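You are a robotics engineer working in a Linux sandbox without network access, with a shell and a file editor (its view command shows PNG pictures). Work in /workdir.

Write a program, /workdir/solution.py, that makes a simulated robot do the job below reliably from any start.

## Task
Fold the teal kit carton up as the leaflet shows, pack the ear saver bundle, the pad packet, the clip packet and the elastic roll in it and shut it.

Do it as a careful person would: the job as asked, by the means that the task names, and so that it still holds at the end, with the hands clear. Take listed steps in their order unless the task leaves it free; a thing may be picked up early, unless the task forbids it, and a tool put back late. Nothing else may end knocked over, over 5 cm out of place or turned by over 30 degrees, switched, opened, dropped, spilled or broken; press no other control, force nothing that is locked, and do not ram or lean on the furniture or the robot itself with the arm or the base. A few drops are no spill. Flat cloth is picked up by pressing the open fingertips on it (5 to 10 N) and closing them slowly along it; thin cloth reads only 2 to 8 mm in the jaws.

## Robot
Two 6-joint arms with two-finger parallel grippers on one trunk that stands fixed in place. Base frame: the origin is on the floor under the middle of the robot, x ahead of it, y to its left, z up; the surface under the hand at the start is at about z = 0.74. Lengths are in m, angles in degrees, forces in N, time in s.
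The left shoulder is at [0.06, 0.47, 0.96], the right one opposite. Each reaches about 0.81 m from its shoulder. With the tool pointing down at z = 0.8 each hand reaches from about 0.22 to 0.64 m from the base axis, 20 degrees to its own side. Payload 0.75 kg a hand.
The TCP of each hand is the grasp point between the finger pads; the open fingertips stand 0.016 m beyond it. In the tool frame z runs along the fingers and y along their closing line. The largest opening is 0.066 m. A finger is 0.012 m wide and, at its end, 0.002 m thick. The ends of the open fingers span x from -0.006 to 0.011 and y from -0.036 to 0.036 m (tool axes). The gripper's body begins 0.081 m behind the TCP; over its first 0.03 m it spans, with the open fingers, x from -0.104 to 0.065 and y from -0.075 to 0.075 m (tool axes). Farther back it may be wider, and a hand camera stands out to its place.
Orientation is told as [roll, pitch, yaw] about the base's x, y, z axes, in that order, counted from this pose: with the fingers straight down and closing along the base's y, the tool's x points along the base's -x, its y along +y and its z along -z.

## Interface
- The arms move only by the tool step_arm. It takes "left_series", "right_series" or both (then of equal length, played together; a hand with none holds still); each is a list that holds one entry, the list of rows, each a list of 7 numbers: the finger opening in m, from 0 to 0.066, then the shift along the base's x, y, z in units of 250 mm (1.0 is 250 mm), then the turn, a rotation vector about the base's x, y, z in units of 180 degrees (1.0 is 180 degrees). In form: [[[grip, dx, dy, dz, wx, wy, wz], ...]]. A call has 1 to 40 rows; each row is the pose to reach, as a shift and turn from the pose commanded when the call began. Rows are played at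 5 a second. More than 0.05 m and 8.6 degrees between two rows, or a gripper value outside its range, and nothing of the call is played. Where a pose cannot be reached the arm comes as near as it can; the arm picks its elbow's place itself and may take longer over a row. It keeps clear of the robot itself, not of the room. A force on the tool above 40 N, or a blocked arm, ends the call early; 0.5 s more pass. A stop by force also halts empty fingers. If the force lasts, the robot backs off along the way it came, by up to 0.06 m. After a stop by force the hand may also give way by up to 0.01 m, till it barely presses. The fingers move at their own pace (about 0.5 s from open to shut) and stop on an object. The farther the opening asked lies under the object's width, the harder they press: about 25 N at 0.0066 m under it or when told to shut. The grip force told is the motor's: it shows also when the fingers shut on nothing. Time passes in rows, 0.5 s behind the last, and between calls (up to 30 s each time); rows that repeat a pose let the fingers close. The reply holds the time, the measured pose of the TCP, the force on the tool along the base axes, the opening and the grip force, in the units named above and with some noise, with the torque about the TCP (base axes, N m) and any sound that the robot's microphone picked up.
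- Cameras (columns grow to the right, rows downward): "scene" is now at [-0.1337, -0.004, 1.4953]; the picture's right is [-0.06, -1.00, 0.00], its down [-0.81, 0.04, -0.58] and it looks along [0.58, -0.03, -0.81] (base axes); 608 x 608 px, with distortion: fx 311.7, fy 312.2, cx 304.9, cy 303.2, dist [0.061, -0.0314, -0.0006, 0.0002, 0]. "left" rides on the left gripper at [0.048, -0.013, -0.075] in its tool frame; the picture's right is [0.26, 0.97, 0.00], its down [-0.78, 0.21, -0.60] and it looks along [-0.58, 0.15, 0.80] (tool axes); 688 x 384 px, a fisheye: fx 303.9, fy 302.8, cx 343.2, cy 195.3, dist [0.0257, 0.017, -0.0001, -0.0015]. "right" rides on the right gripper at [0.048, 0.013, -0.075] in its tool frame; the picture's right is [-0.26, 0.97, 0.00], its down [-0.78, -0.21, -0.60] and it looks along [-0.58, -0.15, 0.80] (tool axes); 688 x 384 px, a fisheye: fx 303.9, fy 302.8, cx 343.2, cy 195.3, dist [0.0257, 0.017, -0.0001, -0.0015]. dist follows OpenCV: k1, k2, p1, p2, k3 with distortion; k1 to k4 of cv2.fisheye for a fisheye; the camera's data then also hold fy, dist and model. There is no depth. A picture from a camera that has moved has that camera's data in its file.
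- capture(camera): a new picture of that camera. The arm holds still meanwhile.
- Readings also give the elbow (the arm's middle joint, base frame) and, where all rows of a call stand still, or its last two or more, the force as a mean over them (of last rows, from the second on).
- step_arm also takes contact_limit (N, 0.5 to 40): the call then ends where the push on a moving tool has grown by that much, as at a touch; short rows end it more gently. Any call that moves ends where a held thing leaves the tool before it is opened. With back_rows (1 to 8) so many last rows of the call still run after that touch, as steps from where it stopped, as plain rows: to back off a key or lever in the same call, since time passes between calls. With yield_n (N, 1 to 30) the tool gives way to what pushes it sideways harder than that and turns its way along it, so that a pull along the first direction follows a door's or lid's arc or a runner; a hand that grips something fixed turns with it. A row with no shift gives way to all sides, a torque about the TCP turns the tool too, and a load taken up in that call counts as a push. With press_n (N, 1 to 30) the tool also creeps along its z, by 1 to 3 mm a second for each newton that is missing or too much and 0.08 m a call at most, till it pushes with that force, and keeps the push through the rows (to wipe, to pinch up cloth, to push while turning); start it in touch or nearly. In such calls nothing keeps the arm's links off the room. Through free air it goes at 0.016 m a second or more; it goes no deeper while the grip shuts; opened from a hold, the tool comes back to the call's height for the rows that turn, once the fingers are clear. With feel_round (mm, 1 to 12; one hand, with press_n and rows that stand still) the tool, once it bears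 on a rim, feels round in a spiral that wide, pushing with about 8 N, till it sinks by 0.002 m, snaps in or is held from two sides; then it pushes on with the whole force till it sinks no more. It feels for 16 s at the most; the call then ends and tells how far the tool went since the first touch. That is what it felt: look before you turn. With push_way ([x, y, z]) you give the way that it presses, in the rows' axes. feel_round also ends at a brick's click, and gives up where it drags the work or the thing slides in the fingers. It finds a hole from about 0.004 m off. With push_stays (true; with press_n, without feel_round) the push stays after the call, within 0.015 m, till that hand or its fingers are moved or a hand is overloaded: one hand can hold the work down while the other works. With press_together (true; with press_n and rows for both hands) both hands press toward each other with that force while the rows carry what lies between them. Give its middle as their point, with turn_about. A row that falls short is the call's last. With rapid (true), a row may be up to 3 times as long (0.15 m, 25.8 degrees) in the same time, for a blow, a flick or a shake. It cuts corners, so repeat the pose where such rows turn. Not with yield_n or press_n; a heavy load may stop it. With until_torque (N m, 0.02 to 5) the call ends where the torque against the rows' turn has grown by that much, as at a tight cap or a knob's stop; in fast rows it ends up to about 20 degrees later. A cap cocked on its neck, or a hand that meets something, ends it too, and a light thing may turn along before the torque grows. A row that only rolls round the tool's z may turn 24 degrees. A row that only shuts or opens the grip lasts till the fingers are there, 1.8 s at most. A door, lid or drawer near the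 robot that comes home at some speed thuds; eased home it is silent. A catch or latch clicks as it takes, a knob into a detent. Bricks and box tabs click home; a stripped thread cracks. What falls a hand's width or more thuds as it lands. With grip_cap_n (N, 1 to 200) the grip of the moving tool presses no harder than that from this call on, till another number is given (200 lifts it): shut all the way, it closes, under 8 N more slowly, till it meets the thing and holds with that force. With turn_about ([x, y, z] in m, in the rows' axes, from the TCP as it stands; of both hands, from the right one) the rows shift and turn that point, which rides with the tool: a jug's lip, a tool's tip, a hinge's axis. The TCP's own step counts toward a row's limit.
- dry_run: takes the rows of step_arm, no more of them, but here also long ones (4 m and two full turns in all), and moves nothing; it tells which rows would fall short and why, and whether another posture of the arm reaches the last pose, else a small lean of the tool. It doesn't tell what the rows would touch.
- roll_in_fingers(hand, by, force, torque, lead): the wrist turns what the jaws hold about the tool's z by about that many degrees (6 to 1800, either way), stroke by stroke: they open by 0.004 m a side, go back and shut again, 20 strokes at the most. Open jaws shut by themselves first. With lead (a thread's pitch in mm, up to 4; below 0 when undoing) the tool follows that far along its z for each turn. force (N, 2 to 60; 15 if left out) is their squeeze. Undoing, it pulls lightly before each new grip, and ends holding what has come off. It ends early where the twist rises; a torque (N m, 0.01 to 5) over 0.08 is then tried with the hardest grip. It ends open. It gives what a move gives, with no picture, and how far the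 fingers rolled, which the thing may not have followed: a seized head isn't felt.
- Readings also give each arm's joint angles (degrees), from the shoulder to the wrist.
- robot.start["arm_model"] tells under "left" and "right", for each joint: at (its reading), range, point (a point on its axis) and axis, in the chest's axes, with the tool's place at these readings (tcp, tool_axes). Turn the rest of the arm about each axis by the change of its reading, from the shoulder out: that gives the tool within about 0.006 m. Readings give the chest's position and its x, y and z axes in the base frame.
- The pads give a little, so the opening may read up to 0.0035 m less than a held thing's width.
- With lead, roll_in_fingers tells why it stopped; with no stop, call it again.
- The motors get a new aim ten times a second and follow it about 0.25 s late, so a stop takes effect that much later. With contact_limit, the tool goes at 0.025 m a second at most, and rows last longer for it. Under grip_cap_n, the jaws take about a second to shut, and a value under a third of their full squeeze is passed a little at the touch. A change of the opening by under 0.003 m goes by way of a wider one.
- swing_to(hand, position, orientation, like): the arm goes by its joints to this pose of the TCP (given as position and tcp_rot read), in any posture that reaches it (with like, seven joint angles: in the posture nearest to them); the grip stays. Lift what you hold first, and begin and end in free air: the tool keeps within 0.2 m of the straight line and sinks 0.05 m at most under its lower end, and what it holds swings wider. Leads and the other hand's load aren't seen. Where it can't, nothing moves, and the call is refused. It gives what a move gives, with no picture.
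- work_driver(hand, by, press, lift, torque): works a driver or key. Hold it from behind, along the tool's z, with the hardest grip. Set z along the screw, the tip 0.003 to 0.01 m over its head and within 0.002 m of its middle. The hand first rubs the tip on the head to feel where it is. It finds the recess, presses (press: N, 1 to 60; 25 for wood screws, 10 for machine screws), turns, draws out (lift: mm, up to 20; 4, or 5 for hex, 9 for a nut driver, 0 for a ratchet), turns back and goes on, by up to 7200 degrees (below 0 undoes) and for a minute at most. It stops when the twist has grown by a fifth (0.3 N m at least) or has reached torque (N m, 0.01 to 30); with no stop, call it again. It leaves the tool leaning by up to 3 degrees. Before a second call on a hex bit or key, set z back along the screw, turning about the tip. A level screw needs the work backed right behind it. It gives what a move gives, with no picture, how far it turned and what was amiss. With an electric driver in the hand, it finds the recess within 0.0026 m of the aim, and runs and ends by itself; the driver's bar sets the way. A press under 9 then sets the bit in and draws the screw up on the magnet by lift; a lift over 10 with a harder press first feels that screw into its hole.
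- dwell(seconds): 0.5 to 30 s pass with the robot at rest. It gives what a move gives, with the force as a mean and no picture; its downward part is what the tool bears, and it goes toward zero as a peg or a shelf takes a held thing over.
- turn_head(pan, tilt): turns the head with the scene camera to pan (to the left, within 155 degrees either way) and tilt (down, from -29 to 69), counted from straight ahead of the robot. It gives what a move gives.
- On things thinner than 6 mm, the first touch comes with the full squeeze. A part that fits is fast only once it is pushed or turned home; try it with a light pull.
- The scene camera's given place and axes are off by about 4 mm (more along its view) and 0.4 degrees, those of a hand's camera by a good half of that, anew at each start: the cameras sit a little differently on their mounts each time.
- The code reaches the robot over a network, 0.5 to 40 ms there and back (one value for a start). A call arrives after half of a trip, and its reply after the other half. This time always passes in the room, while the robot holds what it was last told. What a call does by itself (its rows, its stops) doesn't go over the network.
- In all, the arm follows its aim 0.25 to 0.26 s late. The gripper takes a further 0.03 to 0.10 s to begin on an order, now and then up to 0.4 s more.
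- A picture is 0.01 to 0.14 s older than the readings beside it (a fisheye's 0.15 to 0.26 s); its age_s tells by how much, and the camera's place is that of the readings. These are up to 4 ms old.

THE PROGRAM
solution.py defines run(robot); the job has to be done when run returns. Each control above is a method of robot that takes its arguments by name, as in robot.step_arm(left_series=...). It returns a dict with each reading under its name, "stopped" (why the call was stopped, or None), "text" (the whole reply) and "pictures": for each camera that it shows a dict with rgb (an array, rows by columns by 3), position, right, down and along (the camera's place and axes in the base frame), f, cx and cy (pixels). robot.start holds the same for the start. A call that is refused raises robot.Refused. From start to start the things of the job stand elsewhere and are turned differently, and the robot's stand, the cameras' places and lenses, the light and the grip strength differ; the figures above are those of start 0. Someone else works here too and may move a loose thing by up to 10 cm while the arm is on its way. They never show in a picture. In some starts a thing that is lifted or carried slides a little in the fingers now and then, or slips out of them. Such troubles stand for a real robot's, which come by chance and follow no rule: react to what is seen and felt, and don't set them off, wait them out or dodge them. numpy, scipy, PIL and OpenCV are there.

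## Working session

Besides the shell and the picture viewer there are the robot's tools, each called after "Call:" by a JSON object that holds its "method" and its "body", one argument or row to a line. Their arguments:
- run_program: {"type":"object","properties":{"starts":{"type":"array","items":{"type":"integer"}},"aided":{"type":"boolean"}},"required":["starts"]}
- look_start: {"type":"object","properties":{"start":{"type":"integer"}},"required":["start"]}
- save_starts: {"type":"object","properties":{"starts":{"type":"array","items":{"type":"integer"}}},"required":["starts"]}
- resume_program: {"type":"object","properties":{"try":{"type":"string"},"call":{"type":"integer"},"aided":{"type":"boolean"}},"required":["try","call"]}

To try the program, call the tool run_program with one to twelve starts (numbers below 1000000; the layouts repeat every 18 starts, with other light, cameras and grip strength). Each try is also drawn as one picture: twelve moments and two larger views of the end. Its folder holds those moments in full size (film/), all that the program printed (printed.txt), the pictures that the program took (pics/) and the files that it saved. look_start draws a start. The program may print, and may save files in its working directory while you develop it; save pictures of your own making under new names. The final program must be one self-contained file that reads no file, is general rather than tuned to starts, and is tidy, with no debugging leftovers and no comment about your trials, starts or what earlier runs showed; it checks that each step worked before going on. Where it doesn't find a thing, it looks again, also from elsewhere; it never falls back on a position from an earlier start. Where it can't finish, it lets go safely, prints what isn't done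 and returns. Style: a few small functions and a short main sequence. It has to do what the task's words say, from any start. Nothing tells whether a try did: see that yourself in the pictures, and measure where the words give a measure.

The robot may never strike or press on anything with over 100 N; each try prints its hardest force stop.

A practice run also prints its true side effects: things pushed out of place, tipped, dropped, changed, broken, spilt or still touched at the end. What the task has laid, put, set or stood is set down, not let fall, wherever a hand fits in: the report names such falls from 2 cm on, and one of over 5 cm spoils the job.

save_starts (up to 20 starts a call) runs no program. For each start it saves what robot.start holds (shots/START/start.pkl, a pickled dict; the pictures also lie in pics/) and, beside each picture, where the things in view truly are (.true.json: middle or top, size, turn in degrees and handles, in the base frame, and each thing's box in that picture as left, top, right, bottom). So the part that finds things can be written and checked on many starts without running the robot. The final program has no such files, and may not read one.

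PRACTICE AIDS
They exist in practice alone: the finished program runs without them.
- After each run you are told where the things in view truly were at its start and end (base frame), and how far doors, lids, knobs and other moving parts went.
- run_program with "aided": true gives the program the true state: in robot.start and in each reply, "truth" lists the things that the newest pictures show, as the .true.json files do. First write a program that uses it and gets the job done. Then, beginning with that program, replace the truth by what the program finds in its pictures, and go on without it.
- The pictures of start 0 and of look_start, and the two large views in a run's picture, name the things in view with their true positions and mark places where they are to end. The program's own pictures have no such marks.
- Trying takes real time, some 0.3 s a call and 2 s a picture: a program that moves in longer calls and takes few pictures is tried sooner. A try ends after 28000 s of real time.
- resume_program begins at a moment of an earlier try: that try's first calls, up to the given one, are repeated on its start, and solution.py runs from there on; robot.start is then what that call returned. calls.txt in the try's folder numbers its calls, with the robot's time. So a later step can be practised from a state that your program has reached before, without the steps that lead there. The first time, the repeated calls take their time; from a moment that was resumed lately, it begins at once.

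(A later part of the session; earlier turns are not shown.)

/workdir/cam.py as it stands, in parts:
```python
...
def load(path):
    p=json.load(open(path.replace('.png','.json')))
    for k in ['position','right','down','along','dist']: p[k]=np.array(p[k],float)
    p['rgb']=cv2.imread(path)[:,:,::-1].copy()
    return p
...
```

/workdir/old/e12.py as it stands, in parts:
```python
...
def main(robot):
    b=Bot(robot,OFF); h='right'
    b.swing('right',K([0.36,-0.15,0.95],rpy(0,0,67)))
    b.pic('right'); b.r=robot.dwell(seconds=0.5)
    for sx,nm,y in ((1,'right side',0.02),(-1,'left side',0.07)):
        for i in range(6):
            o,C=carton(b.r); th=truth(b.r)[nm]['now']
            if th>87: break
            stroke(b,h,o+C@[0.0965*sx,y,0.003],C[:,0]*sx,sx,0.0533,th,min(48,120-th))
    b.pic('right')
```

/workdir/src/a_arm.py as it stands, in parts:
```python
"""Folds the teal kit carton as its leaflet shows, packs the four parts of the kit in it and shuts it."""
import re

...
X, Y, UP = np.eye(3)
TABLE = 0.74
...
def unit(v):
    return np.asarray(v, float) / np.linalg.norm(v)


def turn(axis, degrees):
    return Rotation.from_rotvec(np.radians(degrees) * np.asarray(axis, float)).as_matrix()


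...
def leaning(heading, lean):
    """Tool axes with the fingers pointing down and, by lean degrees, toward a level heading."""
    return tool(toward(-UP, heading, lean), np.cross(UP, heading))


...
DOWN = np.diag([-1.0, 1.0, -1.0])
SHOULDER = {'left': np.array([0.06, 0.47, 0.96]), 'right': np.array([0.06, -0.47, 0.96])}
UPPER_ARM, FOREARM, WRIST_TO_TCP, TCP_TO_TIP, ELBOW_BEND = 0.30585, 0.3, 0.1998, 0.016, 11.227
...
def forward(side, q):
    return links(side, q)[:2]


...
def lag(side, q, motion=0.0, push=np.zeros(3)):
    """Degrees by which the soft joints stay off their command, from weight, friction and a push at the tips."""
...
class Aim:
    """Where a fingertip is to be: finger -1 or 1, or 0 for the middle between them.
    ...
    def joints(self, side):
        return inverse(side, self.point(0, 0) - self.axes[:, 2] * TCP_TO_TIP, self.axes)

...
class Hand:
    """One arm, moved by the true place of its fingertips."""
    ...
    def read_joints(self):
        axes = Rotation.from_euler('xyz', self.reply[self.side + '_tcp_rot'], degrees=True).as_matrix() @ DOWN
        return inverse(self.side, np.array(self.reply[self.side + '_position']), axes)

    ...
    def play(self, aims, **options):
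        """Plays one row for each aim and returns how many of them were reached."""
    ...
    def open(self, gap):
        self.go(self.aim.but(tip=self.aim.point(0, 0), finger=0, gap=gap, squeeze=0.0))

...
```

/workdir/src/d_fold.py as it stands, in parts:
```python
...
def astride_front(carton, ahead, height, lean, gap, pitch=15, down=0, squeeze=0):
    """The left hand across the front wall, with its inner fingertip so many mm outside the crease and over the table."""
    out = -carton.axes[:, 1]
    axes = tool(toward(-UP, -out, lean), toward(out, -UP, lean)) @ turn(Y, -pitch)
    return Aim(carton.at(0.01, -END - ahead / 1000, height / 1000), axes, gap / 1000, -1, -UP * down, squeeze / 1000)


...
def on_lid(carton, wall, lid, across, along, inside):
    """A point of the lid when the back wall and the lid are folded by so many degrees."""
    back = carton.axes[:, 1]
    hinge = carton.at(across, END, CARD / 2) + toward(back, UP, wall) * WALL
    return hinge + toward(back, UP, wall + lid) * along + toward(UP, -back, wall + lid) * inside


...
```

```bash
cd /workdir && cat > mkset.py <<'E'
"""collects looks (pictures + readings + truth) of the practice runs into looks.pkl"""
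import pickle,glob,os,sys,numpy as np
OUT=[]
def tr(r): return {t['name'].replace('teal kit carton','').strip():t for t in r.get('truth',[])}
for d in sorted(glob.glob('runs/*')):
    if not os.path.exists(d+'/log.pkl') or not int(sys.argv[1])<=int(d[5:8])<=int(sys.argv[2]): continue
    s,L=pickle.load(open(d+'/log.pkl','rb'))[:2]
    last=s; cur=None
    for i,e in enumerate(L):
        n,k,r=e[:3]
        if n in('capture','pic'):
            if cur is None: cur=dict(run=d[5:],call=i+1,reply={a:b for a,b in last.items() if a not in('pictures','truth')},pics={},T=tr(last)); OUT.append(cur)
            cur['pics'].update(r['pictures'])
        elif n!='dwell': cur=None
        if n not in('capture','pic'): last=r
        if cur is not None: cur['T'].update(tr(r))
OUT=[o for o in OUT if '' in o['T']]
pickle.dump(OUT,open(sys.argv[3],'wb'))
import collections
print(len(OUT),dict(collections.Counter(o['run'][:3] for o in OUT)))
E
python3 mkset.py 1 53 looks.pkl
cat > src/b_carton.py <<'E'


# ---------------------------------------------------------------- the carton

SIDE, END, WALL, WING, CARD = 0.0965, 0.1016, 0.0533, 0.092, 0.003
NEAR, FAR, BACK, FRONT = 1, -1, 1, -1


def mirrored(*half):
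    return [*half, *[(-x, y) for x, y in half[::-1]]]


def blank():
    """Each panel's parent, a point of its crease, its way out from there and its outline, in mm on the flat blank."""
    yield 'base', None, (0, 0), X, mirrored((96.5, -101.6), (96.5, 101.7))
    for s in (NEAR, FAR):
        yield ('side', s), 'base', (96.5 * s, 0), X * s, np.multiply(
            [(96.5, -98.3), (149.8, -98.3), (149.8, 98.3), (96.5, 98.3)], (s, 1))
        for e in (BACK, FRONT):
            yield ('ear', s, e), ('side', s), (0, 98.3 * e), Y * e, np.multiply(
                [(100.6, 98.3), (148, 98.3), (148, 138), (138, 157.6), (100.6, 157.6)], (s, e))
    yield 'front', 'base', (0, -101.6), -Y, mirrored((96.7, -101.6), (96.7, -154.5))
    yield 'top', 'front', (0, -154.5), -Y, mirrored((94.2, -154.5), (94, -161.3))
    yield 'inner', 'top', (0, -161.3), -Y, mirrored((94, -161.3), (91, -213), (71, -213), (69, -216), (38, -216), (36, -213))
    yield 'back', 'base', (0, 101.7), Y, mirrored((96.6, 101.7), (96.6, 154.8))
    yield 'lid', 'back', (0, 154.8), Y, mirrored((92, 154.8), (92, 347.8))
    for s in (NEAR, FAR):
        yield ('wing', s), 'lid', (92 * s, 0), X * s, np.multiply(
            [(92, 160.3), (103.7, 164.2), (116, 175), (126.5, 190), (136.8, 210.5), (136.8, 322.5), (92, 340)], (s, 1))
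    yield 'flap', 'lid', (0, 347.8), Y, mirrored((87, 347.8), (75, 391.3))


Panel = namedtuple('Panel', 'parent crease out outline')
PANELS = {name: Panel(parent, np.r_[crease, 0] / 1000, out, np.pad(outline, [(0, 0), (0, 1)]) / 1000)
          for name, parent, crease, out, outline in blank()}


def carries(name, other):
    return other is not None and (other == name or carries(name, PANELS[other].parent))


class Rim:
    """Points along the edges of all panels of the flat blank."""

    def __init__(self):
        self.chart = np.full((1300, 640), -1, np.int16)
        points, outward, panels = [], [], []
        for k, panel in enumerate(PANELS.values()):
            cv2.fillPoly(self.chart, [self.cells(panel.outline)], k)
            sense = np.sign(cv2.contourArea(self.cells(panel.outline), True))
            for a, b in zip(panel.outline, np.roll(panel.outline, -1, 0)):
                count = 1 + int(np.linalg.norm(b - a) / 0.003)
                points += list(np.linspace(a, b, 2 * count + 1)[1::2])
                outward += [np.cross(unit(b - a), UP) * sense] * count
                panels += [k] * count
        self.points, self.outward, self.panel = np.array(points), np.array(outward), np.array(panels)
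        self.neighbour = self.panel_at(self.points + self.outward * 0.001)
        self.moved_by = np.array([[carries(name, other) for name in PANELS] for other in PANELS])[self.panel]

    @staticmethod
    def cells(points):
        return np.clip(points[..., :2] * 2000 + (320.5, 460.5), 0, (639, 1299)).astype(np.int32)

    def panel_at(self, points):
        cells = self.cells(points)
        return self.chart[cells[..., 1], cells[..., 0]]


RIM = Rim()


class Carton:
    """Where the carton lies, with its x toward the near side and its y toward the lid, and how far each panel is folded."""

    def __init__(self, x, y, yaw=180.0, folds=()):
        self.origin, self.yaw, self.axes = np.array([x, y, TABLE]), yaw, turn(UP, yaw)
        self.folds = {**dict.fromkeys(PANELS, 0.0), **dict(folds)}

    def at(self, *point):
        return self.origin + self.axes @ point

    def folded(self, folds):
        return Carton(*self.origin[:2], self.yaw, {**self.folds, **folds})

    def changed(self, x, y, yaw, *folds):
        """The carton shifted, turned and folded further by so much."""
        more = dict(zip(list(PANELS)[1:], folds))
        return Carton(*self.origin[:2] + (x, y), self.yaw + yaw, {k: a + more.get(k, 0) for k, a in self.folds.items()})

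    @cached_property
    def frames(self):
        """For each panel, the turn and the shift that take its points from the flat blank to where they are."""
        frames = {None: (self.axes, self.origin + UP * CARD / 2)}
        for name, panel in PANELS.items():
            axes, shift = frames[panel.parent]
            folded = axes @ turn(np.cross(panel.out, UP), self.folds[name])
            frames[name] = folded, shift + (axes - folded) @ panel.crease
        return tuple(np.array(part[1:]) for part in zip(*frames.values()))

    def outlines(self):
        return [panel.outline @ axes.T + shift for panel, axes, shift in zip(PANELS.values(), *self.frames)]

    def edges_seen_from(self, eye):
        """Which rim points bound a teal face for that eye, where they are, and which way is out of the face."""
        axes, shifts = self.frames
        eyes = np.einsum('kji,kj->ki', axes, eye - shifts)
        face = np.sign(eyes[:, 2])
        index = np.flatnonzero((RIM.neighbour < 0) | (face[RIM.neighbour] != face[RIM.panel]))
        k = RIM.panel[index]
        points = np.einsum('nij,nj->ni', axes[k], RIM.points[index] + np.outer(face[k], UP * CARD / 2)) + shifts[k]
        rays = (points - eye) @ axes
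        reach = -eyes[:, None, 2] / (rays[..., 2] + 1e-12)
        pierced = RIM.panel_at(eyes[:, None] + rays * reach[..., None]) == np.arange(len(axes))[:, None]
        seen = ~(pierced & (reach > 0) & (reach < 0.995)).any(0)
        return index[seen], points[seen], np.einsum('nij,nj->ni', axes[k], RIM.outward[index])[seen]

    def rates(self, index, points, slopes):
        """How a measure with these slopes at these rim points grows with each argument of changed."""
        axes, shifts = self.frames
        hinges = np.einsum('kij,kj->ki', axes, [np.cross(p.out, UP) if p.parent else UP for p in PANELS.values()])
        creases = np.einsum('kij,kj->ki', axes, [p.crease for p in PANELS.values()]) + shifts
        turning = np.cross(points, slopes) @ hinges.T - slopes @ np.cross(hinges, creases).T
        return np.c_[slopes[:, :2], np.radians(turning) * RIM.moved_by[index]]
E
cat > src/c_see.py <<'E'


# ---------------------------------------------------------------- seeing

CELL = 0.0025
GRID = np.stack(np.meshgrid(np.arange(0, 0.8, CELL), np.arange(-0.9, 0.54, CELL), indexing='ij'), -1)


def frame(place, axes):
    return np.r_[np.c_[axes, place], [[0, 0, 0, 1]]]


def nudge(change):
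    return frame(change[:3], Rotation.from_rotvec(change[3:]).as_matrix())


def drawn(outlines):
    """A map of the table that is true inside these outlines."""
    chart = np.zeros(GRID.shape[:2], np.uint8)
    for outline in outlines:
        cells = (np.asarray(outline)[:, :2] - GRID[0, 0])[:, ::-1] / CELL
        cv2.fillConvexPoly(chart, cv2.convexHull(np.round(cells * 16).astype(np.int32)), 1, shift=4)
    return chart > 0


def tealness(rgb):
    return (np.minimum(rgb[..., 1], rgb[..., 2]) - rgb[..., 0]) / (rgb.sum(-1) + 30)


class Camera:
    def __init__(self, name, hand=None):
        self.name, self.hand, self.error = name, hand, np.zeros(6)


class View:
    """A picture, the place of its camera and the edges of the teal faces in it."""

    def __init__(self, camera, picture):
        self.camera, self.picture, self.rgb = camera, picture, picture['rgb'].astype(np.float32)
        self.mount = frame(picture['position'], np.transpose([picture[k] for k in ('right', 'down', 'along')]))
        if camera.hand:
            self.joints, self.gap = camera.hand.read_joints(), camera.hand.width
            self.mount = np.linalg.inv(frame(*forward(camera.name, self.joints))) @ self.mount
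        self.pose = self.reckoned_pose()
        self.certainty = np.zeros((6, 6))

    def reckoned_pose(self):
        hand, pose = self.camera.hand, self.mount @ nudge(self.camera.error)
        return frame(*forward(hand.side, self.joints + hand.offsets)) @ pose if hand else pose

    def project(self, points, pose=None):
        pose, lens, k = self.pose if pose is None else pose, self.picture, self.picture['dist']
        x, y, z = np.moveaxis((points - pose[:3, 3]) @ pose[:3, :3], -1, 0)
        if lens['model'] == 'fisheye':
            radius = np.hypot(x, y) + 1e-12
            angle = np.arctan2(radius, z)
            u, v = np.array([x, y]) / radius * angle * np.polyval([*k[::-1], 1], np.minimum(angle, 1.6) ** 2)
        else:
            x, y = x / z, y / z
            r2 = x * x + y * y
            scale = np.polyval([k[4], k[1], k[0], 1], r2) + 2 * k[2] * y + 2 * k[3] * x
            u, v = x * scale + k[3] * r2, y * scale + k[2] * r2
        return np.stack([lens['cx'] + lens['f'] * u, lens['cy'] + lens['fy'] * v], -1)

    def from_above(self, height=0.0):
        """The picture as a map of the plane so high over the table."""
        pixels = self.project(np.dstack([GRID, np.full(GRID.shape[:2], TABLE + height)]))
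        return cv2.remap(self.rgb, pixels.astype(np.float32), None, cv2.INTER_LINEAR)

    def cast(self, points, height=0.0):
        """Where the points show in that map."""
        eye = self.pose[:3, 3]
        return eye + (points - eye) * (TABLE + height - eye[2]) / (points[:, 2:] - eye[2])

    def fingers(self):
        mask = np.zeros(self.rgb.shape[:2], np.uint8)
        for side in (-1, 1) if self.camera.hand else ():
            slices = [self.project(np.array([(0.002 + x * (0.009 + 0.2 * back), side * (self.gap / 2 + y), TCP_TO_TIP - back)
                                             for x in (-1, 1) for y in (-0.001, 0.004 + 0.6 * back)]), self.mount)
                      for back in np.linspace(0, 0.08, 6)]
            for pair in zip(slices, slices[1:]):
                cv2.fillConvexPoly(mask, cv2.convexHull(np.vstack(pair).astype(np.int32)), 1)
        return cv2.dilate(mask, np.ones((21, 21))) > 0

    @cached_property
    def edges(self):
        """Pixels where teal borders on table, paper or a cut edge, and the direction out of the teal at each."""
        smooth = cv2.GaussianBlur(self.rgb, (0, 0), 0.7)
        warmth = self.rgb[..., 0] - self.rgb[..., 1:].mean(-1)
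        slope = np.dstack([ndimage.gaussian_filter(warmth, 1.1, order) for order in ((0, 1), (1, 0))])
        steep = np.linalg.norm(slope, axis=-1)
        rows, columns = np.nonzero((steep > 4) & ~self.fingers())
        pixels, out = np.c_[columns, rows], slope[rows, columns] / steep[rows, columns, None]

        def probe(image, distance):
            return ndimage.map_coordinates(image, (pixels + out * distance).T[::-1], order=1)

        before, peak, after = (probe(steep, d) for d in (-1, 0, 1))
        teal, red = tealness(smooth), probe(smooth[..., 0], 2.5) / np.percentile(smooth[..., 0], 90)
        good = ((peak > before) & (peak >= after) & (probe(teal, -2.5) > 0.08) & (probe(teal, 2.5) < 0.02)
                & ((red > 0.6) | (red > 0.25) & (probe(teal, 2.5) < -0.1)))
        shift = (after - before)[good] / (2 * (2 * peak - before - after)[good])
        return pixels[good] + out[good] * shift[:, None], out[good]

    def match(self, carton, reach):
        """Pairs edge pixels with rim points within reach; gives these, their normals in the picture and the misses."""
        index, points, outward = carton.edges_seen_from(self.pose[:3, 3])
        pixels = self.project(points)
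        face = carton.frames[0][RIM.panel[index], :, 2]
        along, out = (self.project(points + way * 1e-4) - pixels for way in (np.cross(face, outward), outward))
        normals = along[:, ::-1] * (1, -1) / (np.linalg.norm(along, axis=1, keepdims=True) + 1e-12)
        normals *= np.sign((normals * out).sum(1, keepdims=True))
        seen, seen_out = self.edges
        distance, k = cKDTree(np.c_[pixels, normals * (6 + reach)]).query(np.c_[seen, seen_out * (6 + reach)])
        near = distance < reach + (5 if self.camera.hand else 2)
        k = k[near]
        return index[k], points[k], normals[k], ((seen[near] - pixels[k]) * normals[k]).sum(1)


def fit(carton, views, reaches, slack, give):
    """Moves the carton, its folds and the cameras until the rim lies on the edges seen.

    slack tells for each view, in m and radians, and give for the folds, in degrees, how far off they may have been.
    """
    count = len(PANELS) + 2
    spread = np.concatenate([[0.05, 0.05, 15], np.broadcast_to(give, count - 3), np.repeat(slack, 3)])
    total = np.zeros(len(spread))
    for reach in reaches:
        normal, pull = np.diag(spread ** -2), -total / spread ** 2
        for i, view in enumerate(views):
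            within = reach if view.camera.hand else max(1.5, reach / 5)
            index, points, normals, misses = view.match(carton, within)
            pixels, axes, eye = view.project(points), view.pose[:3, :3], view.pose[:3, 3]
            slopes = np.stack([((view.project(points + way * 1e-5) - pixels) * normals).sum(1) / 1e-5 for way in np.eye(3)], 1)
            own = slice(count + 6 * i, count + 6 * i + 6)
            rates = np.zeros((len(misses), len(spread)))
            rates[:, :count] = carton.rates(index, points, slopes)
            rates[:, own] = -np.c_[slopes @ axes, np.cross(points - eye, slopes) @ axes]
            weighted = rates.T * np.clip(1 - (misses / within) ** 2, 0, 1) ** 2 / within ** 2
            normal, pull, view.certainty = normal + weighted @ rates, pull + weighted @ misses, weighted[own] @ rates[:, own]
        step = np.linalg.solve(normal, pull)
        total, carton = total + step, carton.changed(*step[:count])
        for view, change in zip(views, step[count:].reshape(-1, 6)):
            view.pose = view.pose @ nudge(change)
    return carton


def search(carton, view, turns):
    """Slides and turns the carton's shape over the table to where it covers the most teal; None if there is too little."""
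    teal = tealness(view.from_above())
    evidence = np.fft.rfft2((teal > 0.08) * 1.0 - (teal < -0.08))
    best = (0.0,)
    for yaw in turns:
        shape = drawn(view.cast(outline) for outline in carton.changed(0, 0, yaw).outlines())
        scores = np.fft.fftshift(np.fft.irfft2(evidence * np.fft.rfft2(shape).conj(), shape.shape)) / shape.sum()
        shift = (np.unravel_index(scores.argmax(), shape.shape) - np.array(shape.shape) // 2) * CELL
        best = max(best, (scores.max(), *shift, yaw))
    return carton.changed(*best[1:]) if best[0] > 0.25 else None


def agreement(carton, views):
    """How much of the edges seen the carton's rim explains."""
    total = 0.0
    for view in views:
        _, points, _, misses = view.match(carton, 12 if view.camera.hand else 2)
        size = np.linalg.norm(points - view.pose[:3, 3], axis=1) / view.picture['f']
        total += np.clip(1 - (misses * size / 0.004) ** 2, 0, 1) @ size
    return total


def refold(carton, views, name):
    """The carton with one panel folded as far as explains the views best."""
    return max([carton] + [carton.folded({name: angle}) for angle in range(-30, 121, 6)],
               key=lambda c: agreement(c, views) + 0.012 * (c is carton))
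E
sed -i 's/^import re$/import re\nfrom collections import namedtuple\nfrom functools import cached_property/' src/a_arm.py
cat > vt.py <<'E'
import pickle,sys,time,glob
for f in ('a_arm','b_carton','c_see'): exec(open(f'src/{f}.py').read())
np.set_printoptions(precision=2,suppress=True,linewidth=170)
NM={('side',1):'right side',('side',-1):'left side',('wing',1):'right lid wing',('wing',-1):'left lid wing','front':'front wall','top':'wall top','inner':'inner wall','back':'back wall','lid':'lid','flap':'lid flap',**{('ear',s,e):f'{a} {b} ear' for s,a in((1,'right'),(-1,'left')) for e,b in((1,'back'),(-1,'front'))}}
SH={k:''.join(w[0] for w in v.split()) for k,v in NM.items()}
class FR: pass
def cameras(reply):
    r=FR(); r.start=reply; return {'scene':Camera('scene'),**{s:Camera(s,Hand(r,s)) for s in SHOULDER}}
def views_of(o,C):
    for s in SHOULDER: C[s].hand.reply=o['reply']
    return [View(C[c],p) for c,p in o['pics'].items()]
def true_of(o):
    T=o['T']; return Carton(*T['']['centre'][:2],T['']['yaw']%360,{k:T[v]['now'] for k,v in NM.items() if v in T})
def overlay(v,c,s=1):
    im=cv2.resize(((v.rgb[:,:,::-1]/255)**.8*255).astype('uint8'),None,fx=s,fy=s,interpolation=cv2.INTER_CUBIC)
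    for P,col in((v.edges[0],(0,255,255)),(v.project(c.edges_seen_from(v.pose[:3,3])[1]),(0,0,255))):
        for u,w in (P+.5)*s:
            if 0<=u<im.shape[1] and 0<=w<im.shape[0]: im[int(w),int(u)]=col
    return im
E
cat > t.py <<'E'
exec(open('vt.py').read())
L=pickle.load(open('looks.pkl','rb'))
OFF={'left':[0.84,-0.27,0.21,-1.79,1.38,1.02],'right':[1.4,0.0,0.1,-2.74,-0.84,0.5]}
C=cameras(L[0]['reply'])
for s in OFF: C[s].hand.offsets=np.array(OFF[s])
S=[o for o in L if o['run'][:3] in('005','033','034','046') and set(o['pics'])&set(SHOULDER)]; I=[]
print([(o['run'][:3],o['call'],*o['pics']) for o in S])
for o in [S[2]]+[o for o in S if o['run'][:3]>'03'][::2][:3]:
    t=time.time(); V=views_of(o,C); c=fit(true_of(o),V,[20,12,8,5,3,2],[(0.004,0.01)]*len(V),3); print(time.time()-t)
    I.append(overlay([v for v in V if v.camera.hand][0],c))
cv2.imwrite('pics/a.png',np.vstack([np.hstack(I[i:i+2]) for i in (0,2)]))
E
python3 t.py
```

```text
194 {'005': 10, '006': 6, '007': 29, '009': 5, '010': 1, '011': 4, '012': 4, '014': 2, '015': 3, '016': 5, '017': 6, '018': 3, '019': 2, '020': 2, '021': 2, '022': 2, '023': 2, '024': 2, '025': 3, '026': 4, '027': 4, '028': 6, '029': 5, '030': 1, '031': 3, '032': 2, '033': 4, '034': 5, '035': 2, '036': 2, '037': 2, '038': 2, '039': 1, '040': 2, '041': 1, '042': 2, '043': 1, '044': 2, '045': 4, '046': 6, '047': 7, '048': 6, '049': 2, '050': 5, '051': 8, '052': 8, '053': 4}
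[('005', 43, 'left'), ('005', 45, 'left'), ('005', 47, 'left'), ('005', 49, 'left'), ('005', 51, 'left'), ('005', 53, 'left'), ('005', 55, 'left'), ('005', 57, 'left'), ('005', 59, 'left'), ('005', 61, 'left', 'right', 'scene'), ('033', 26, 'left'), ('033', 37, 'scene', 'right'), ('034', 12, 'scene', 'right'), ('034', 28, 'right'), ('034', 34, 'right'), ('034', 38, 'right'), ('046', 3, 'right'), ('046', 26, 'right'), ('046', 34, 'right')]
0.05767416954040527
0.03854775428771973
0.08649420738220215
0.03612017631530762
```

View /workdir/pics/a.png

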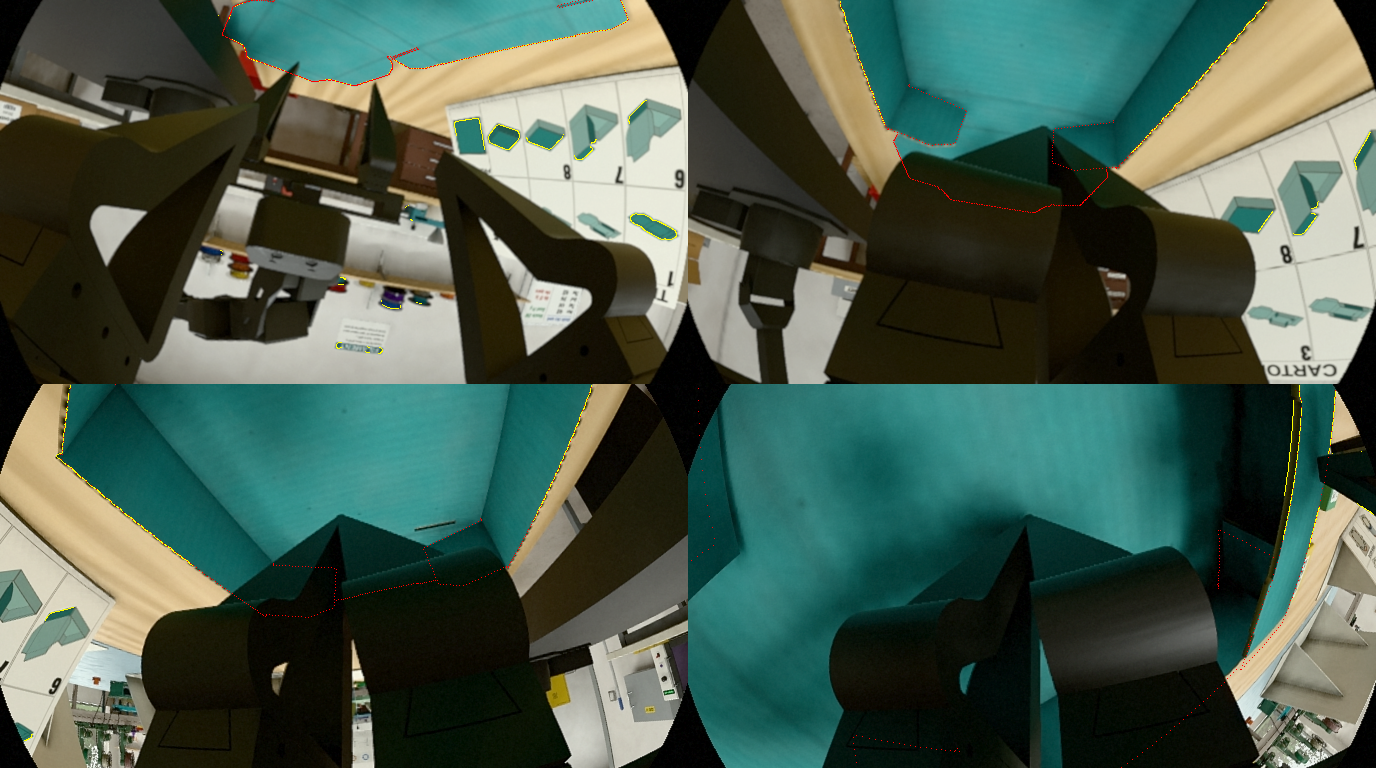

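```bash
cd /workdir && cat >> src/c_see.py <<'E'


def calibrate(cameras, rounds):
    """Finds the joints' offsets and the cameras' mounting errors from rounds of views fitted to a carton at rest."""
    hands = [camera.hand for camera in cameras if camera.hand]
    spreads = ([np.repeat((0.003, 0.005) if camera.hand else (0.006, 0.008), 3) for camera in cameras]
               + [np.array([1.0, 1.0, 1.0, 2.0, 2.0, 2.0])] * len(hands) + [np.array([0.1, 0.1, 0, 0, 0, 0.1])] * len(rounds))
    floor = np.diag(np.repeat((0.0003, 0.0015), 3) ** 2)
    weights = {view: np.linalg.inv(np.linalg.cholesky(np.linalg.inv(view.certainty + np.eye(6)) + floor))
               for views in rounds for view in views}

    def misses(values):
        parts = iter(values.reshape(-1, 6) * spreads)
        for camera in cameras:
            camera.error = next(parts)
        for hand in hands:
            hand.offsets = next(parts)
        result = [values]
        for views, shift in zip(rounds, parts):
            for view in views:
                miss = np.linalg.inv(nudge(shift) @ view.pose) @ view.reckoned_pose()
                result.append(weights[view] @ np.r_[miss[:3, 3], (miss - miss.T)[[2, 0, 1], [1, 2, 0]] / 2])
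        return np.concatenate(result)

    solution = least_squares(misses, np.zeros(6 * len(spreads)), loss='soft_l1', f_scale=2, max_nfev=25)
    calibrate.last = solution, spreads, misses  # DEBUG
    return np.linalg.norm(misses(solution.x)[len(solution.x):].reshape(-1, 6), axis=1)
E
cat > t.py <<'E'
exec(open('vt.py').read())
L=pickle.load(open('looks.pkl','rb'))
flat=lambda o:max(map(abs,true_of(o).folds.values()))<1
for runs in (('005',),('007',),('005','007'),('006',)):
    S=[o for o in L if o['run'][:3] in runs and flat(o)]; c0=true_of(S[0]); S=[o for o in S if np.allclose(true_of(o).origin,c0.origin)]
    C=cameras(S[0]['reply']); st=pickle.load(open('shots/%s/start.pkl'%S[0]['run'].split('start')[1],'rb'))
    t=time.time(); sv=View(C['scene'],st['pictures']['scene']); c=search(Carton(.4,-.2),sv,range(-60,61,4)); c=fit(c,[sv],[25,15,8,8,8],[(1e-5,1e-5)],1e-3); t1=time.time()
    V=[sv]+[v for o in S for v in views_of(o,C) if v.camera.hand]
    c=fit(c,V,[70,50,35,25,18,12,8,5,3,2,2],[(0.003,0.004)]+[(0.015,0.06)]*(len(V)-1),1e-3); t2=time.time()
    r=calibrate(list(C.values()),[V]); print(runs,''.join(v.camera.name[0] for v in V),'t %.1f %.1f %.1f'%(t1-t,t2-t1,time.time()-t2),r.round(1))
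    for k in C.values(): print('  ',k.name,k.error[:3]*1e3,np.degrees(k.error[3:]),k.hand and k.hand.offsets)
    sv=View(C['scene'],st['pictures']['scene']); c=fit(c,[sv],[25,15,8,8,8],[(1e-5,1e-5)],1e-3); print('   carton',c.origin[:2]*1e3,round(c.yaw,2),c0.origin[:2]*1e3,c0.yaw)
    if len(runs)==2: pickle.dump({k.name:(k.error,k.hand and k.hand.offsets) for k in C.values()},open('cal7.pkl','wb'))
E
python3 t.py
```

```text
('005',) sllllllllllr t 0.1 0.7 0.7 [0.3 0.4 0.1 0.3 0.2 0.2 0.2 0.3 0.2 0.3 0.3 0.4]
   scene [4.45 0.66 2.15] [-0.11  0.33 -0.09] None
   left [ 1.05 -0.59 -1.11] [-0.1  -0.05 -0.02] [ 0.87 -0.17 -0.22 -1.77  1.29  0.98]
   right [0.33 0.44 0.47] [ 0.07 -0.01 -0.  ] [ 0.37 -0.32 -0.09 -2.44 -1.13  0.15]
   carton [ 396.46 -111.99] 157.64 [ 392. -112.] 157.0
('007',) srrrrrrrrrrrrrrllllllllllllll t 0.2 1.9 1.1 [0.3 1.4 1.5 3.4 0.9 2.1 1.7 1.7 1.9 2.3 2.5 1.  1.2 2.8 1.9 1.4 1.8 3.3 2.5 2.5 4.  1.7 1.2 2.7 2.1 1.3 2.9 2.2 2. ]
   scene [3.32 2.39 0.69] [-0.15  0.28 -0.11] None
   left [-2.2   1.83 -2.75] [-0.15 -0.01  0.05] [ 1.06 -0.04 -0.05 -1.77  1.6   1.12]
   right [-0.98  0.89 -3.25] [-0.02  0.05  0.04] [ 1.44  0.49 -0.55 -2.78 -0.91  0.09]
   carton [ 393.99 -109.65] 157.65 [ 392. -112.] 157.0
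('005', '007') sllllllllllrrrrrrrrrrrrrrrllllllllllllll t 0.1 2.5 2.2 [0.2 1.2 0.9 1.  1.  1.  0.9 0.8 1.  1.  1.  8.7 1.5 1.5 3.3 1.1 2.4 1.8 2.1 1.8 2.6 2.2 1.7 1.  2.9 2.1 1.4 2.2 3.8 2.6 3.  4.4 1.4 1.4 2.8 2.1 0.9 2.5 2.1 1.9]
   scene [3.1  2.2  0.62] [-0.16  0.29 -0.03] None
   left [-2.13  1.59 -2.4 ] [-0.14  0.04  0.1 ] [ 1.06 -0.05 -0.06 -1.81  1.59  1.23]
   right [-0.78  0.73 -3.67] [-0.    0.06  0.05] [ 1.4   0.53 -0.56 -2.8  -0.95  0.18]
   carton [ 393.97 -109.78] 157.55 [ 392. -112.] 157.0
('006',) sr t 0.2 0.1 0.1 [0.3 0.2]
   scene [ 1.43 -3.08  3.36] [ 0.24 -0.04 -0.06] None
   left [-0.  0. -0.] [-0.  0.  0.] [ 0. -0. -0.  0.  0. -0.]
   right [ 1.27 -0.01 -0.04] [ 0.01 -0.01  0.  ] [ 0.65 -0.24  0.23  0.28  0.93  1.02]
   carton [ 310.63 -146.  ] 183.72 [ 319. -151.] 184.0
```

```bash
cd /workdir && cat > t.py <<'E'
exec(open('vt.py').read())
L=pickle.load(open('looks.pkl','rb'))
flat=lambda o:max(map(abs,true_of(o).folds.values()))<1
S=[o for o in L if o['run'][:3]=='007' and flat(o)]; c0=true_of(S[0]); S=[o for o in S if np.allclose(true_of(o).origin,c0.origin)]
C=cameras(S[0]['reply']); st=pickle.load(open('shots/7/start.pkl','rb'))
sv=View(C['scene'],st['pictures']['scene']); c=search(Carton(.4,-.2),sv,range(-60,61,4)); c=fit(c,[sv],[25,15,8,8,8],[(1e-5,1e-5)],1e-3)
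V=[sv]+[v for o in S for v in views_of(o,C) if v.camera.hand]
c=fit(c,V,[70,50,35,25,18,12,8,5,3,2,2],[(0.003,0.004)]+[(0.015,0.06)]*(len(V)-1),1e-3)
A=[]
for v in V[1:]:
    i,p,n,m=v.match(c,3); out=np.einsum('nij,nj->ni',c.frames[0][RIM.panel[i]],RIM.outward[i]); d=v.pose[:3,3]-p
    px=((v.project(p+out*1e-3)-v.project(p))*n).sum(1); A.append(np.c_[RIM.panel[i],m,m/px,(out*d).sum(1)/d[:,2],px,RIM.outward[i][:,:2]])
A=np.vstack(A); print('rms px',A[:,1].std())
for lo,hi in((-9,-1),(-1,-.3),(-.3,0),(0,.3),(.3,1),(1,9)): k=(A[:,3]>lo)&(A[:,3]<hi); print('facing',lo,hi,k.sum(),'px %.2f mm %.2f'%(np.median(A[k,1]),np.median(A[k,2])))
for j,n in enumerate(PANELS):
    print(SH.get(n,n),*['%s%.1f'%(t,np.median(A[k,2])) for t,k in(('x',(A[:,0]==j)&(abs(A[:,5])>.9)),('y',(A[:,0]==j)&(abs(A[:,6])>.9))) if k.sum()>30],end=' | ')
print()
floor=np.diag(np.repeat((0.0003,0.0015),3)**2); W={v:np.linalg.inv(np.linalg.cholesky(np.linalg.inv(v.certainty+np.eye(6))+floor)) for v in V}
def trial(name,feat):
    def f(x):
        r=[x[:3]/.1]
        for h,s in enumerate(SHOULDER):
            y=x[3+18*h:21+18*h]; r+=[y[:3]/.003,y[3:6]/.005,y[6:12]/2,y[12:]/1]
            for v in V:
                if v.camera.name==s:
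                    m=np.linalg.inv(nudge([x[0],x[1],0,0,0,x[2]])@v.pose)@frame(*forward(s,v.joints+y[6:12]+y[12:]*F[v]))@v.mount@nudge(y[:6]); r.append(W[v]@np.r_[m[:3,3],(m-m.T)[[2,0,1],[1,2,0]]/2])
        return np.concatenate(r)
    F={v:feat(v.camera.name,v.joints) for v in V[1:]}; s=least_squares(f,np.zeros(39),x_scale='jac'); x=s.x
    print(name,'cost %.1f'%s.cost,'carton',(nudge([x[0],x[1],0,0,0,x[2]])@[*c.origin,1])[:2]*1e3)
    for h in(0,1): y=x[3+18*h:21+18*h]; print('   ',y[:3]*1e3,y[6:12],y[12:])
trial('none',lambda s,q:0*q); trial('sag',lambda s,q:lag(s,q)); trial('scale',lambda s,q:np.radians(q)); trial('sign',lambda s,q:np.tanh(lag(s,q)/0.02)*[0,0,0,1,1,1])
E
python3 t.py
```

```text
rms px 0.365107977296142
facing -9 -1 7514 px -0.00 mm -0.00
facing -1 -0.3 5264 px 0.02 mm 0.02
facing -0.3 0 2705 px 0.09 mm 0.06
facing 0 0.3 3281 px 0.11 mm 0.06
facing 0.3 1 587 px 0.36 mm 0.28
facing 1 9 124 px 0.46 mm 0.58
base x0.8 | rs x0.0 y0.5 | rbe x0.3 y0.4 | rfe x0.1 y0.1 | ls x-0.0 | lbe x-0.3 y0.3 | lfe x0.1 y0.5 | fw y0.8 | wt x-0.0 | iw x0.0 y-0.1 | bw x0.2 y0.3 | l x1.1 | rlw x-0.1 y0.3 | llw x-0.0 y0.0 | lf x0.3 y0.3 | 
none cost 71.3 carton [ 393.73 -109.72]
    [-2.17  1.87 -2.85] [ 1.06 -0.06 -0.   -1.76  1.59  1.1 ] [-0. -0. -0. -0. -0. -0.]
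    [-0.99  0.92 -3.31] [ 1.46  0.52 -0.58 -2.78 -0.9   0.1 ] [0. 0. 0. 0. 0. 0.]
sag cost 69.3 carton [ 393.86 -109.45]
    [-2.16  1.71 -2.62] [ 1.09 -0.33  0.08 -1.79  1.58  1.11] [-0.    0.13 -0.02  0.71  0.27  0.  ]
    [-1.01  0.95 -3.27] [ 1.47  0.6  -0.79 -2.77 -0.89  0.08] [ 0.   -0.04  0.53 -0.09  0.1   0.  ]
scale cost 66.5 carton [ 393.91 -109.39]
    [-2.19  1.7  -2.82] [ 1.05 -0.28 -0.22 -1.8   1.61  1.15] [-0.06  0.26  0.19 -0.14 -0.01 -0.01]
    [-0.98  1.09 -3.68] [ 1.57  0.66 -0.51 -2.77 -0.89  0.1 ] [-0.13 -0.13 -0.08  0.04 -0.04 -0.04]
sign cost 70.0 carton [ 393.68 -109.69]
    [-2.15  1.68 -2.63] [ 1.06 -0.1   0.02 -1.77  1.58  1.09] [-0.    0.    0.    0.05  0.03 -0.  ]
    [-0.99  0.87 -3.26] [ 1.47  0.5  -0.58 -2.78 -0.89  0.1 ] [-0.   -0.   -0.    0.    0.03  0.  ]
```

```bash
cd /workdir && sed -i '/^A=\[\]/,/^print()/d; $d' t.py && cat >> t.py <<'E'
s0,LL=pickle.load(open('runs/007_start7/log.pkl','rb'))
D={}; hs=cameras(s0); prev={s:hs[s].hand.read_joints() for s in SHOULDER}; play={s:np.zeros(6) for s in SHOULDER}
for e in LL:
    if e[0]=='move':
        for s in SHOULDER:
            hs[s].hand.reply=e[2]; q=hs[s].hand.read_joints(); play[s]=np.clip(play[s]+(q-prev[s])/0.3,-1,1); prev[s]=q; D[s,tuple(q.round(4))]=play[s].copy()
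trial('dir',lambda s,q:D[s,tuple(q.round(4))])
print([round(v.picture['age_s'],2) for v in V[1:6]])
trial('cos',lambda s,q:np.cos(np.radians(q))); trial('sin2',lambda s,q:np.sin(np.radians(2*q)))
E
python3 t.py
```

```text
dir cost 65.5 carton [ 393.51 -109.64]
    [-2.16  1.65 -2.56] [ 1.05 -0.14  0.08 -1.75  1.58  1.06] [ 0.    0.    0.   -0.05 -0.01 -0.03]
    [-0.95  0.77 -3.18] [ 1.48  0.48 -0.57 -2.76 -0.9   0.09] [ 0.   -0.   -0.   -0.03 -0.03 -0.04]
[0.23, 0.24, 0.26, 0.26, 0.26]
cos cost 66.8 carton [ 393.88 -109.45]
    [-2.2   1.74 -2.84] [ 1.13  0.2   0.08 -1.4   1.6   1.15] [-0.06 -0.37 -0.21 -0.4   0.02 -0.01]
    [-0.96  1.03 -3.56] [ 1.36  0.5  -0.65 -2.64 -0.91  0.  ] [ 0.16  0.1   0.02 -0.14  0.01  0.12]
sin2 cost 67.0 carton [ 393.79 -109.51]
    [-2.11  1.75 -2.87] [ 1.16  0.07  0.04 -1.78  1.48  1.11] [ 0.09 -0.16 -0.02 -0.07  0.11 -0.06]
    [-1.01  1.18 -3.55] [ 1.14  0.71 -0.55 -2.76 -0.97  0.09] [ 0.34 -0.2   0.07  0.03  0.02 -0.02]
```

```bash
cd /workdir && cat > t.py <<'E'
exec(open('vt.py').read())
L=pickle.load(open('looks.pkl','rb'))
flat=lambda o:max(map(abs,true_of(o).folds.values()))<1
S=[o for o in L if o['run'][:3]=='007' and flat(o)]; c0=true_of(S[0]); S=[o for o in S if np.allclose(true_of(o).origin,c0.origin)]
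for k in (0.993,1,1.007):
    C=cameras(S[0]['reply']); st=pickle.load(open('shots/7/start.pkl','rb'))
    sv=View(C['scene'],st['pictures']['scene']); c=search(Carton(.4,-.2),sv,range(-60,61,4)); c=fit(c,[sv],[25,15,8,8,8],[(1e-5,1e-5)],1e-3)
    V=[sv]+[v for o in S for v in views_of(o,C) if v.camera.hand]
    for v in V[1:]: v.picture=dict(v.picture,f=v.picture['f']*k,fy=v.picture['fy']*k)
    c=fit(c,V,[70,50,35,25,18,12,8,5,3,2,2],[(0.003,0.004)]+[(0.015,0.06)]*(len(V)-1),1e-3)
    r=calibrate(list(C.values()),[V]); print(k,r[1:15].mean(),r[15:].mean(),[np.concatenate([v.match(c,2)[3] for v in W]).std() for W in(V[1:15],V[15:])])
    if k==1:
        s,sp,_=calibrate.last; G=nudge(s.x[-6:]*sp[-1])
        for v in V[1:15]: m=np.linalg.inv(G@v.pose)@v.reckoned_pose(); tip=np.linalg.inv(v.mount)@[0,0,.016,1]; print(v.joints.round(),m[:3,3]*1e3,np.degrees((m-m.T)[[2,0,1],[1,2,0]]/2),((v.reckoned_pose()-G@v.pose)@tip)[:3]*1e3)
E
python3 t.py
```

```text
0.993 2.502057841016175 2.146891610730269 [np.float64(0.4407476176345984), np.float64(0.34117952076337615)]
1 1.874270718192337 2.2500585943449853 [np.float64(0.39281262794275557), np.float64(0.3198390506542603)]
[ 33.  17. 101.   1.  63. -41.] [ 0.6  -0.34  0.  ] [-0.01 -0.09 -0.06] [-0.49 -0.02 -0.19]
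[40. 49. 72. 20. 87. 20.] [ 4.91 -4.67  0.65] [-1.   -0.6   0.03] [-2.92  3.68 -1.26]
[ 60.  48.  68. -10.  65.  12.] [1.76 0.1  1.04] [-0.34 -0.21 -0.03] [ 0.13  1.8  -0.65]
[54. 26. 96. -5. 58. -8.] [0.47 0.08 0.39] [ 0.03 -0.05  0.03] [-0.13  0.42 -0.32]
[ 62.  30.  84. -21.  75. -36.] [-0.96 -0.24 -0.4 ] [-0.03  0.16  0.13] [ 0.56 -0.25  0.48]
[ 41.   9. 123.   0.  47.  -7.] [-0.38  0.23 -0.19] [0.07 0.11 0.18] [ 0.04 -0.13  0.23]
[ 50.  19. 110.   7.  45.  66.] [ 0.43  0.42 -0.11] [ 0.11 -0.12 -0.02] [0.19 0.09 0.27]
[ 52.  14. 118.  -1.  37. -27.] [-0.52  0.83  0.27] [ 0.05  0.18 -0.09] [0.42 0.57 0.39]
[ 56.  15. 118. -18.  32.  82.] [ 1.15  0.62 -0.27] [ 0.13 -0.15 -0.02] [0.28 0.66 0.69]
[ 59.  25. 101. -27.  70.  38.] [-2.1  -1.74 -0.38] [-0.31  0.27 -0.07] [-0.42 -1.98  0.24]
[ 47.  21. 115.   9.  47.  49.] [0.25 0.26 0.01] [ 0.05 -0.02  0.05] [0.22 0.16 0.1 ]
[38. 26. 99. 43. 66. 20.] [ 0.1  -0.57  0.3 ] [-0.02 -0.07 -0.11] [-0.47  0.24 -0.34]
[41. 28. 91. -0. 81. -5.] [-1.79  1.5   0.87] [0.37 0.18 0.11] [ 1.7  -0.61 -0.32]
[ 50.  22. 103.   3.  65.  -3.] [-0.77 -1.06 -0.38] [-0.13  0.13 -0.15] [-0.33 -1.   -0.06]
1.007 1.8329546530247958 2.901879031412786 [np.float64(0.3807784571421865), np.float64(0.3327273397256442)]
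```

```bash
cd /workdir && cat > t.py <<'E'
exec(open('vt.py').read())
import itertools
st=pickle.load(open('shots/7/start.pkl','rb')); C=cameras(st); V={s:View(C[s],st['pictures'][s]) for s in SHOULDER}
M={s:V[s].fingers() for s in V}
LAY=[Carton(*a) for a in((.325,-.341,161),(.493,-.318,175),(.304,-.138,181),(.41,-.268,211),(.38,-.13,180))]
def spot(s,c): return np.array([np.clip(c.origin[0],.36,.42),np.clip(c.origin[1],-.26,-.2),.74]) if s=='right' else np.array([.35,max(c.origin[1]+.2,.04),.74])
def aim(s,c,k):
    h=turn(UP,k[3])[:,0]; return Aim(spot(s,c)+np.array(k[:3])/100,leaning(h,k[4])@turn(X,k[5]),.066)
def J(s,q,mount):
    f=lambda y:frame(*forward(s,q+y[6:]))@mount@nudge(y[:6]); P=f(np.zeros(12)); Pi=np.linalg.inv(P); lg=lambda m:np.r_[m[:3,3],(m-m.T)[[2,0,1],[1,2,0]]/2]/1e-5
    return P,np.array([lg(Pi@f(e*1e-5)) for e in np.eye(12)]+[-lg(Pi@nudge(np.eye(6)[i]*1e-5)@P) for i in(0,1,5)]).T
def info(s,c,k):
    a=aim(s,c,k); q=a.joints(s); v=V[s]
    if q[1]>58 or q[2]<35 or q[2]>135 or not 22<q[4]<110 or abs(q[5])>150 or abs(q[3])>100: return None
    P,Jq=J(s,q,v.mount); i,p,o=c.edges_seen_from(P[:3,3]); uv=v.project(p,P); ok=(uv>3).all(1)&(uv<[685,381]).all(1)&(np.hypot(*(uv-[344,192]).T)<335); ok[ok]=~M[s][uv[ok,1].astype(int),uv[ok,0].astype(int)]; ok&=(p[:,0]>.2)&(RIM.panel_at(RIM.points[i]+RIM.outward[i]*.005)<0)
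    p,o,uv=p[ok],o[ok],uv[ok]; t=(v.project(p+np.cross(UP,o)*.003,P)-uv); w=np.linalg.norm(t,axis=1); n=t[:,::-1]*(1,-1)/w[:,None]
    if w.sum()<250: return np.zeros((15,15))
    g=np.stack([((v.project(p+e*1e-5,P)-uv)*n).sum(1)/1e-5 for e in np.eye(3)],1); R=np.c_[g@P[:3,:3],np.cross(p-P[:3,3],g)@P[:3,:3]]
    return Jq.T@np.linalg.inv(np.linalg.inv(R.T*w@R/16+np.eye(6))+np.diag(np.repeat((.0003,.0015),3)**2))@Jq
rng=np.random.default_rng(0)
for s in SHOULDER:
    W=[Aim([x,y,.75],ax) for x in(.29,.47) for y,ax in(((-.25,DOWN),(-.2,leaning(Y,40))) if s=='right' else((0,leaning(-Y,40)),(.08,leaning(-Y,20))))]
    tip=lambda q:(lambda p,R:p+R[:,2]*.016)(*forward(s,q))
    T=np.vstack([np.c_[np.zeros((3,6)),np.array([(tip(a.joints(s)+e*1e-4)-tip(a.joints(s)))/1e-4 for e in np.eye(6)]).T,-X*.7,-Y*.7,-np.cross(UP,a.tip)*.7] for a in W])
    H0=np.diag(np.r_[[.003]*3,[.005]*3,1,1,1,2,2,2,.1,.1,.1]**-2.)+np.outer(T[2],T[2])/.0005**2
    K=[(rng.choice([-5,0,5]),rng.choice([-9,0,9] if s=='right' else[-5,0,5]),rng.choice([7,13]),rng.choice([-90,-45,0,45,90] if s=='right' else[-135,-90,-45,0,45]),rng.choice([-25,0,25]),rng.choice([-30,0,30])) for _ in range(500)]
    I={k:[info(s,c,k) for c in LAY] for k in set(K)}; I={k:np.array(v) for k,v in I.items() if all(a is not None for a in v)}
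    cost=lambda S:np.sqrt([np.trace(T@np.linalg.inv(H0+h)@T.T)/4 for h in sum(I[k] for k in S)])*1e3
    for n in (4,5,6):
        S=[]
        for _ in range(n*3): S=S[-(n-1):]; S=S+[min(I,key=lambda k:cost(S+[k]).mean())]
        print(s,n,cost(S),sorted([tuple(map(int,k)) for k in S],key=lambda k:k[3]))
E
python3 t.py
```

```text
left 4 [2.99 3.05 2.9  2.91 2.88] [(5, -5, 7, -135, 0, -30), (-5, 0, 7, -45, 25, 30), (5, 0, 13, 0, -25, 30), (-5, 0, 13, 45, -25, 30)]
left 5 [2.94 2.93 2.88 2.89 2.88] [(5, -5, 7, -135, 0, -30), (-5, 5, 13, -135, 25, -30), (0, -5, 13, -90, 25, 30), (5, 0, 13, 0, 0, 30), (-5, -5, 13, 0, 0, 30)]
left 6 [2.93 2.91 2.86 2.88 2.86] [(5, -5, 7, -135, 0, -30), (-5, 5, 13, -135, 25, -30), (-5, 5, 13, -90, 0, -30), (0, 0, 7, -90, 25, 30), (-5, -5, 13, 0, 0, 30), (5, 0, 13, 0, 0, 30)]
right 4 [2.24 2.25 2.22 2.24 2.22] [(5, -9, 7, -45, 25, 30), (0, 9, 7, -45, -25, -30), (5, -9, 7, 90, 25, 0), (-5, 0, 7, 90, -25, 30)]
right 5 [2.22 2.22 2.22 2.21 2.21] [(-5, -9, 7, -90, 25, 0), (0, 9, 7, -45, -25, -30), (5, -9, 7, 0, -25, -30), (0, 9, 13, 0, 25, 30), (5, -9, 7, 90, 25, 0)]
right 6 [2.2  2.2  2.2  2.2  2.19] [(0, -9, 7, -90, 25, 0), (0, 9, 7, -45, -25, -30), (5, -9, 7, 0, -25, -30), (5, 9, 7, 0, 25, 30), (5, -9, 7, 90, 25, 0), (-5, 0, 7, 90, -25, 30)]
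```

```bash
cd /workdir && sed -i 's/\[.005\]\*3,1,1,1,2/[.005]*3,.05,1,1,2/; s/for n in (4,5,6)/for n in (4,5,6,9)/' t.py && python3 t.py | cut -c1-260
```

```text
left 4 [1.06 1.21 0.77 0.8  0.7 ] [(5, -5, 7, -135, 0, -30), (-5, 0, 7, -45, 25, 30), (5, 0, 13, 0, -25, 30), (-5, 0, 13, 45, -25, 30)]
left 5 [1.   0.87 0.61 0.73 0.61] [(5, -5, 7, -135, 0, -30), (-5, 5, 13, -135, 25, -30), (0, 0, 7, -90, 25, 30), (-5, -5, 13, 0, 0, 30), (0, 5, 13, 45, -25, 30)]
left 6 [0.94 0.79 0.56 0.69 0.54] [(5, -5, 7, -135, 0, -30), (-5, 5, 13, -135, 25, -30), (0, 0, 13, -90, 0, -30), (0, 0, 7, -90, 25, 30), (-5, -5, 13, 0, 0, 30), (0, 0, 13, 45, -25, 30)]
left 9 [0.8  0.67 0.5  0.56 0.48] [(5, -5, 13, -135, 25, 0), (-5, 5, 13, -135, 25, -30), (-5, 5, 13, -135, 25, -30), (0, 0, 13, -90, 0, -30), (0, 0, 7, -90, 25, 30), (0, -5, 7, -90, 0, -30), (5, 0, 13, 0, 0, 30), (-5, -5, 13, 0, 0, 30), (0, 0, 13, 45, -25, 30)
right 4 [0.71 0.74 0.66 0.73 0.66] [(5, -9, 7, -45, 25, 30), (0, 9, 7, -45, -25, -30), (5, -9, 7, 90, 25, 0), (-5, 0, 7, 90, -25, 30)]
right 5 [0.66 0.64 0.61 0.63 0.59] [(0, -9, 7, -90, 25, 0), (0, 9, 7, -45, -25, -30), (5, -9, 7, 0, -25, -30), (5, -9, 7, 90, 25, 0), (-5, 0, 7, 90, -25, 30)]
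right 6 [0.53 0.5  0.61 0.6  0.58] [(0, -9, 7, -90, 25, 0), (0, 9, 7, -45, -25, -30), (5, -9, 7, 0, -25, -30), (-5, 9, 7, 0, 25, 30), (-5, 9, 7, 90, 25, 0), (5, 0, 7, 90, 0, 30)]
right 9 [0.47 0.46 0.47 0.44 0.44] [(0, -9, 7, -90, 25, 0), (0, 9, 7, -45, -25, -30), (0, 9, 7, -45, -25, -30), (5, 9, 7, 0, 25, 30), (5, -9, 7, 0, -25, -30), (-5, -9, 13, 45, -25, 30), (-5, 0, 7, 90, -25, 30), (5, -9, 7, 90, 25, -30), (-5, 9, 7, 90, 25, 0)]
```

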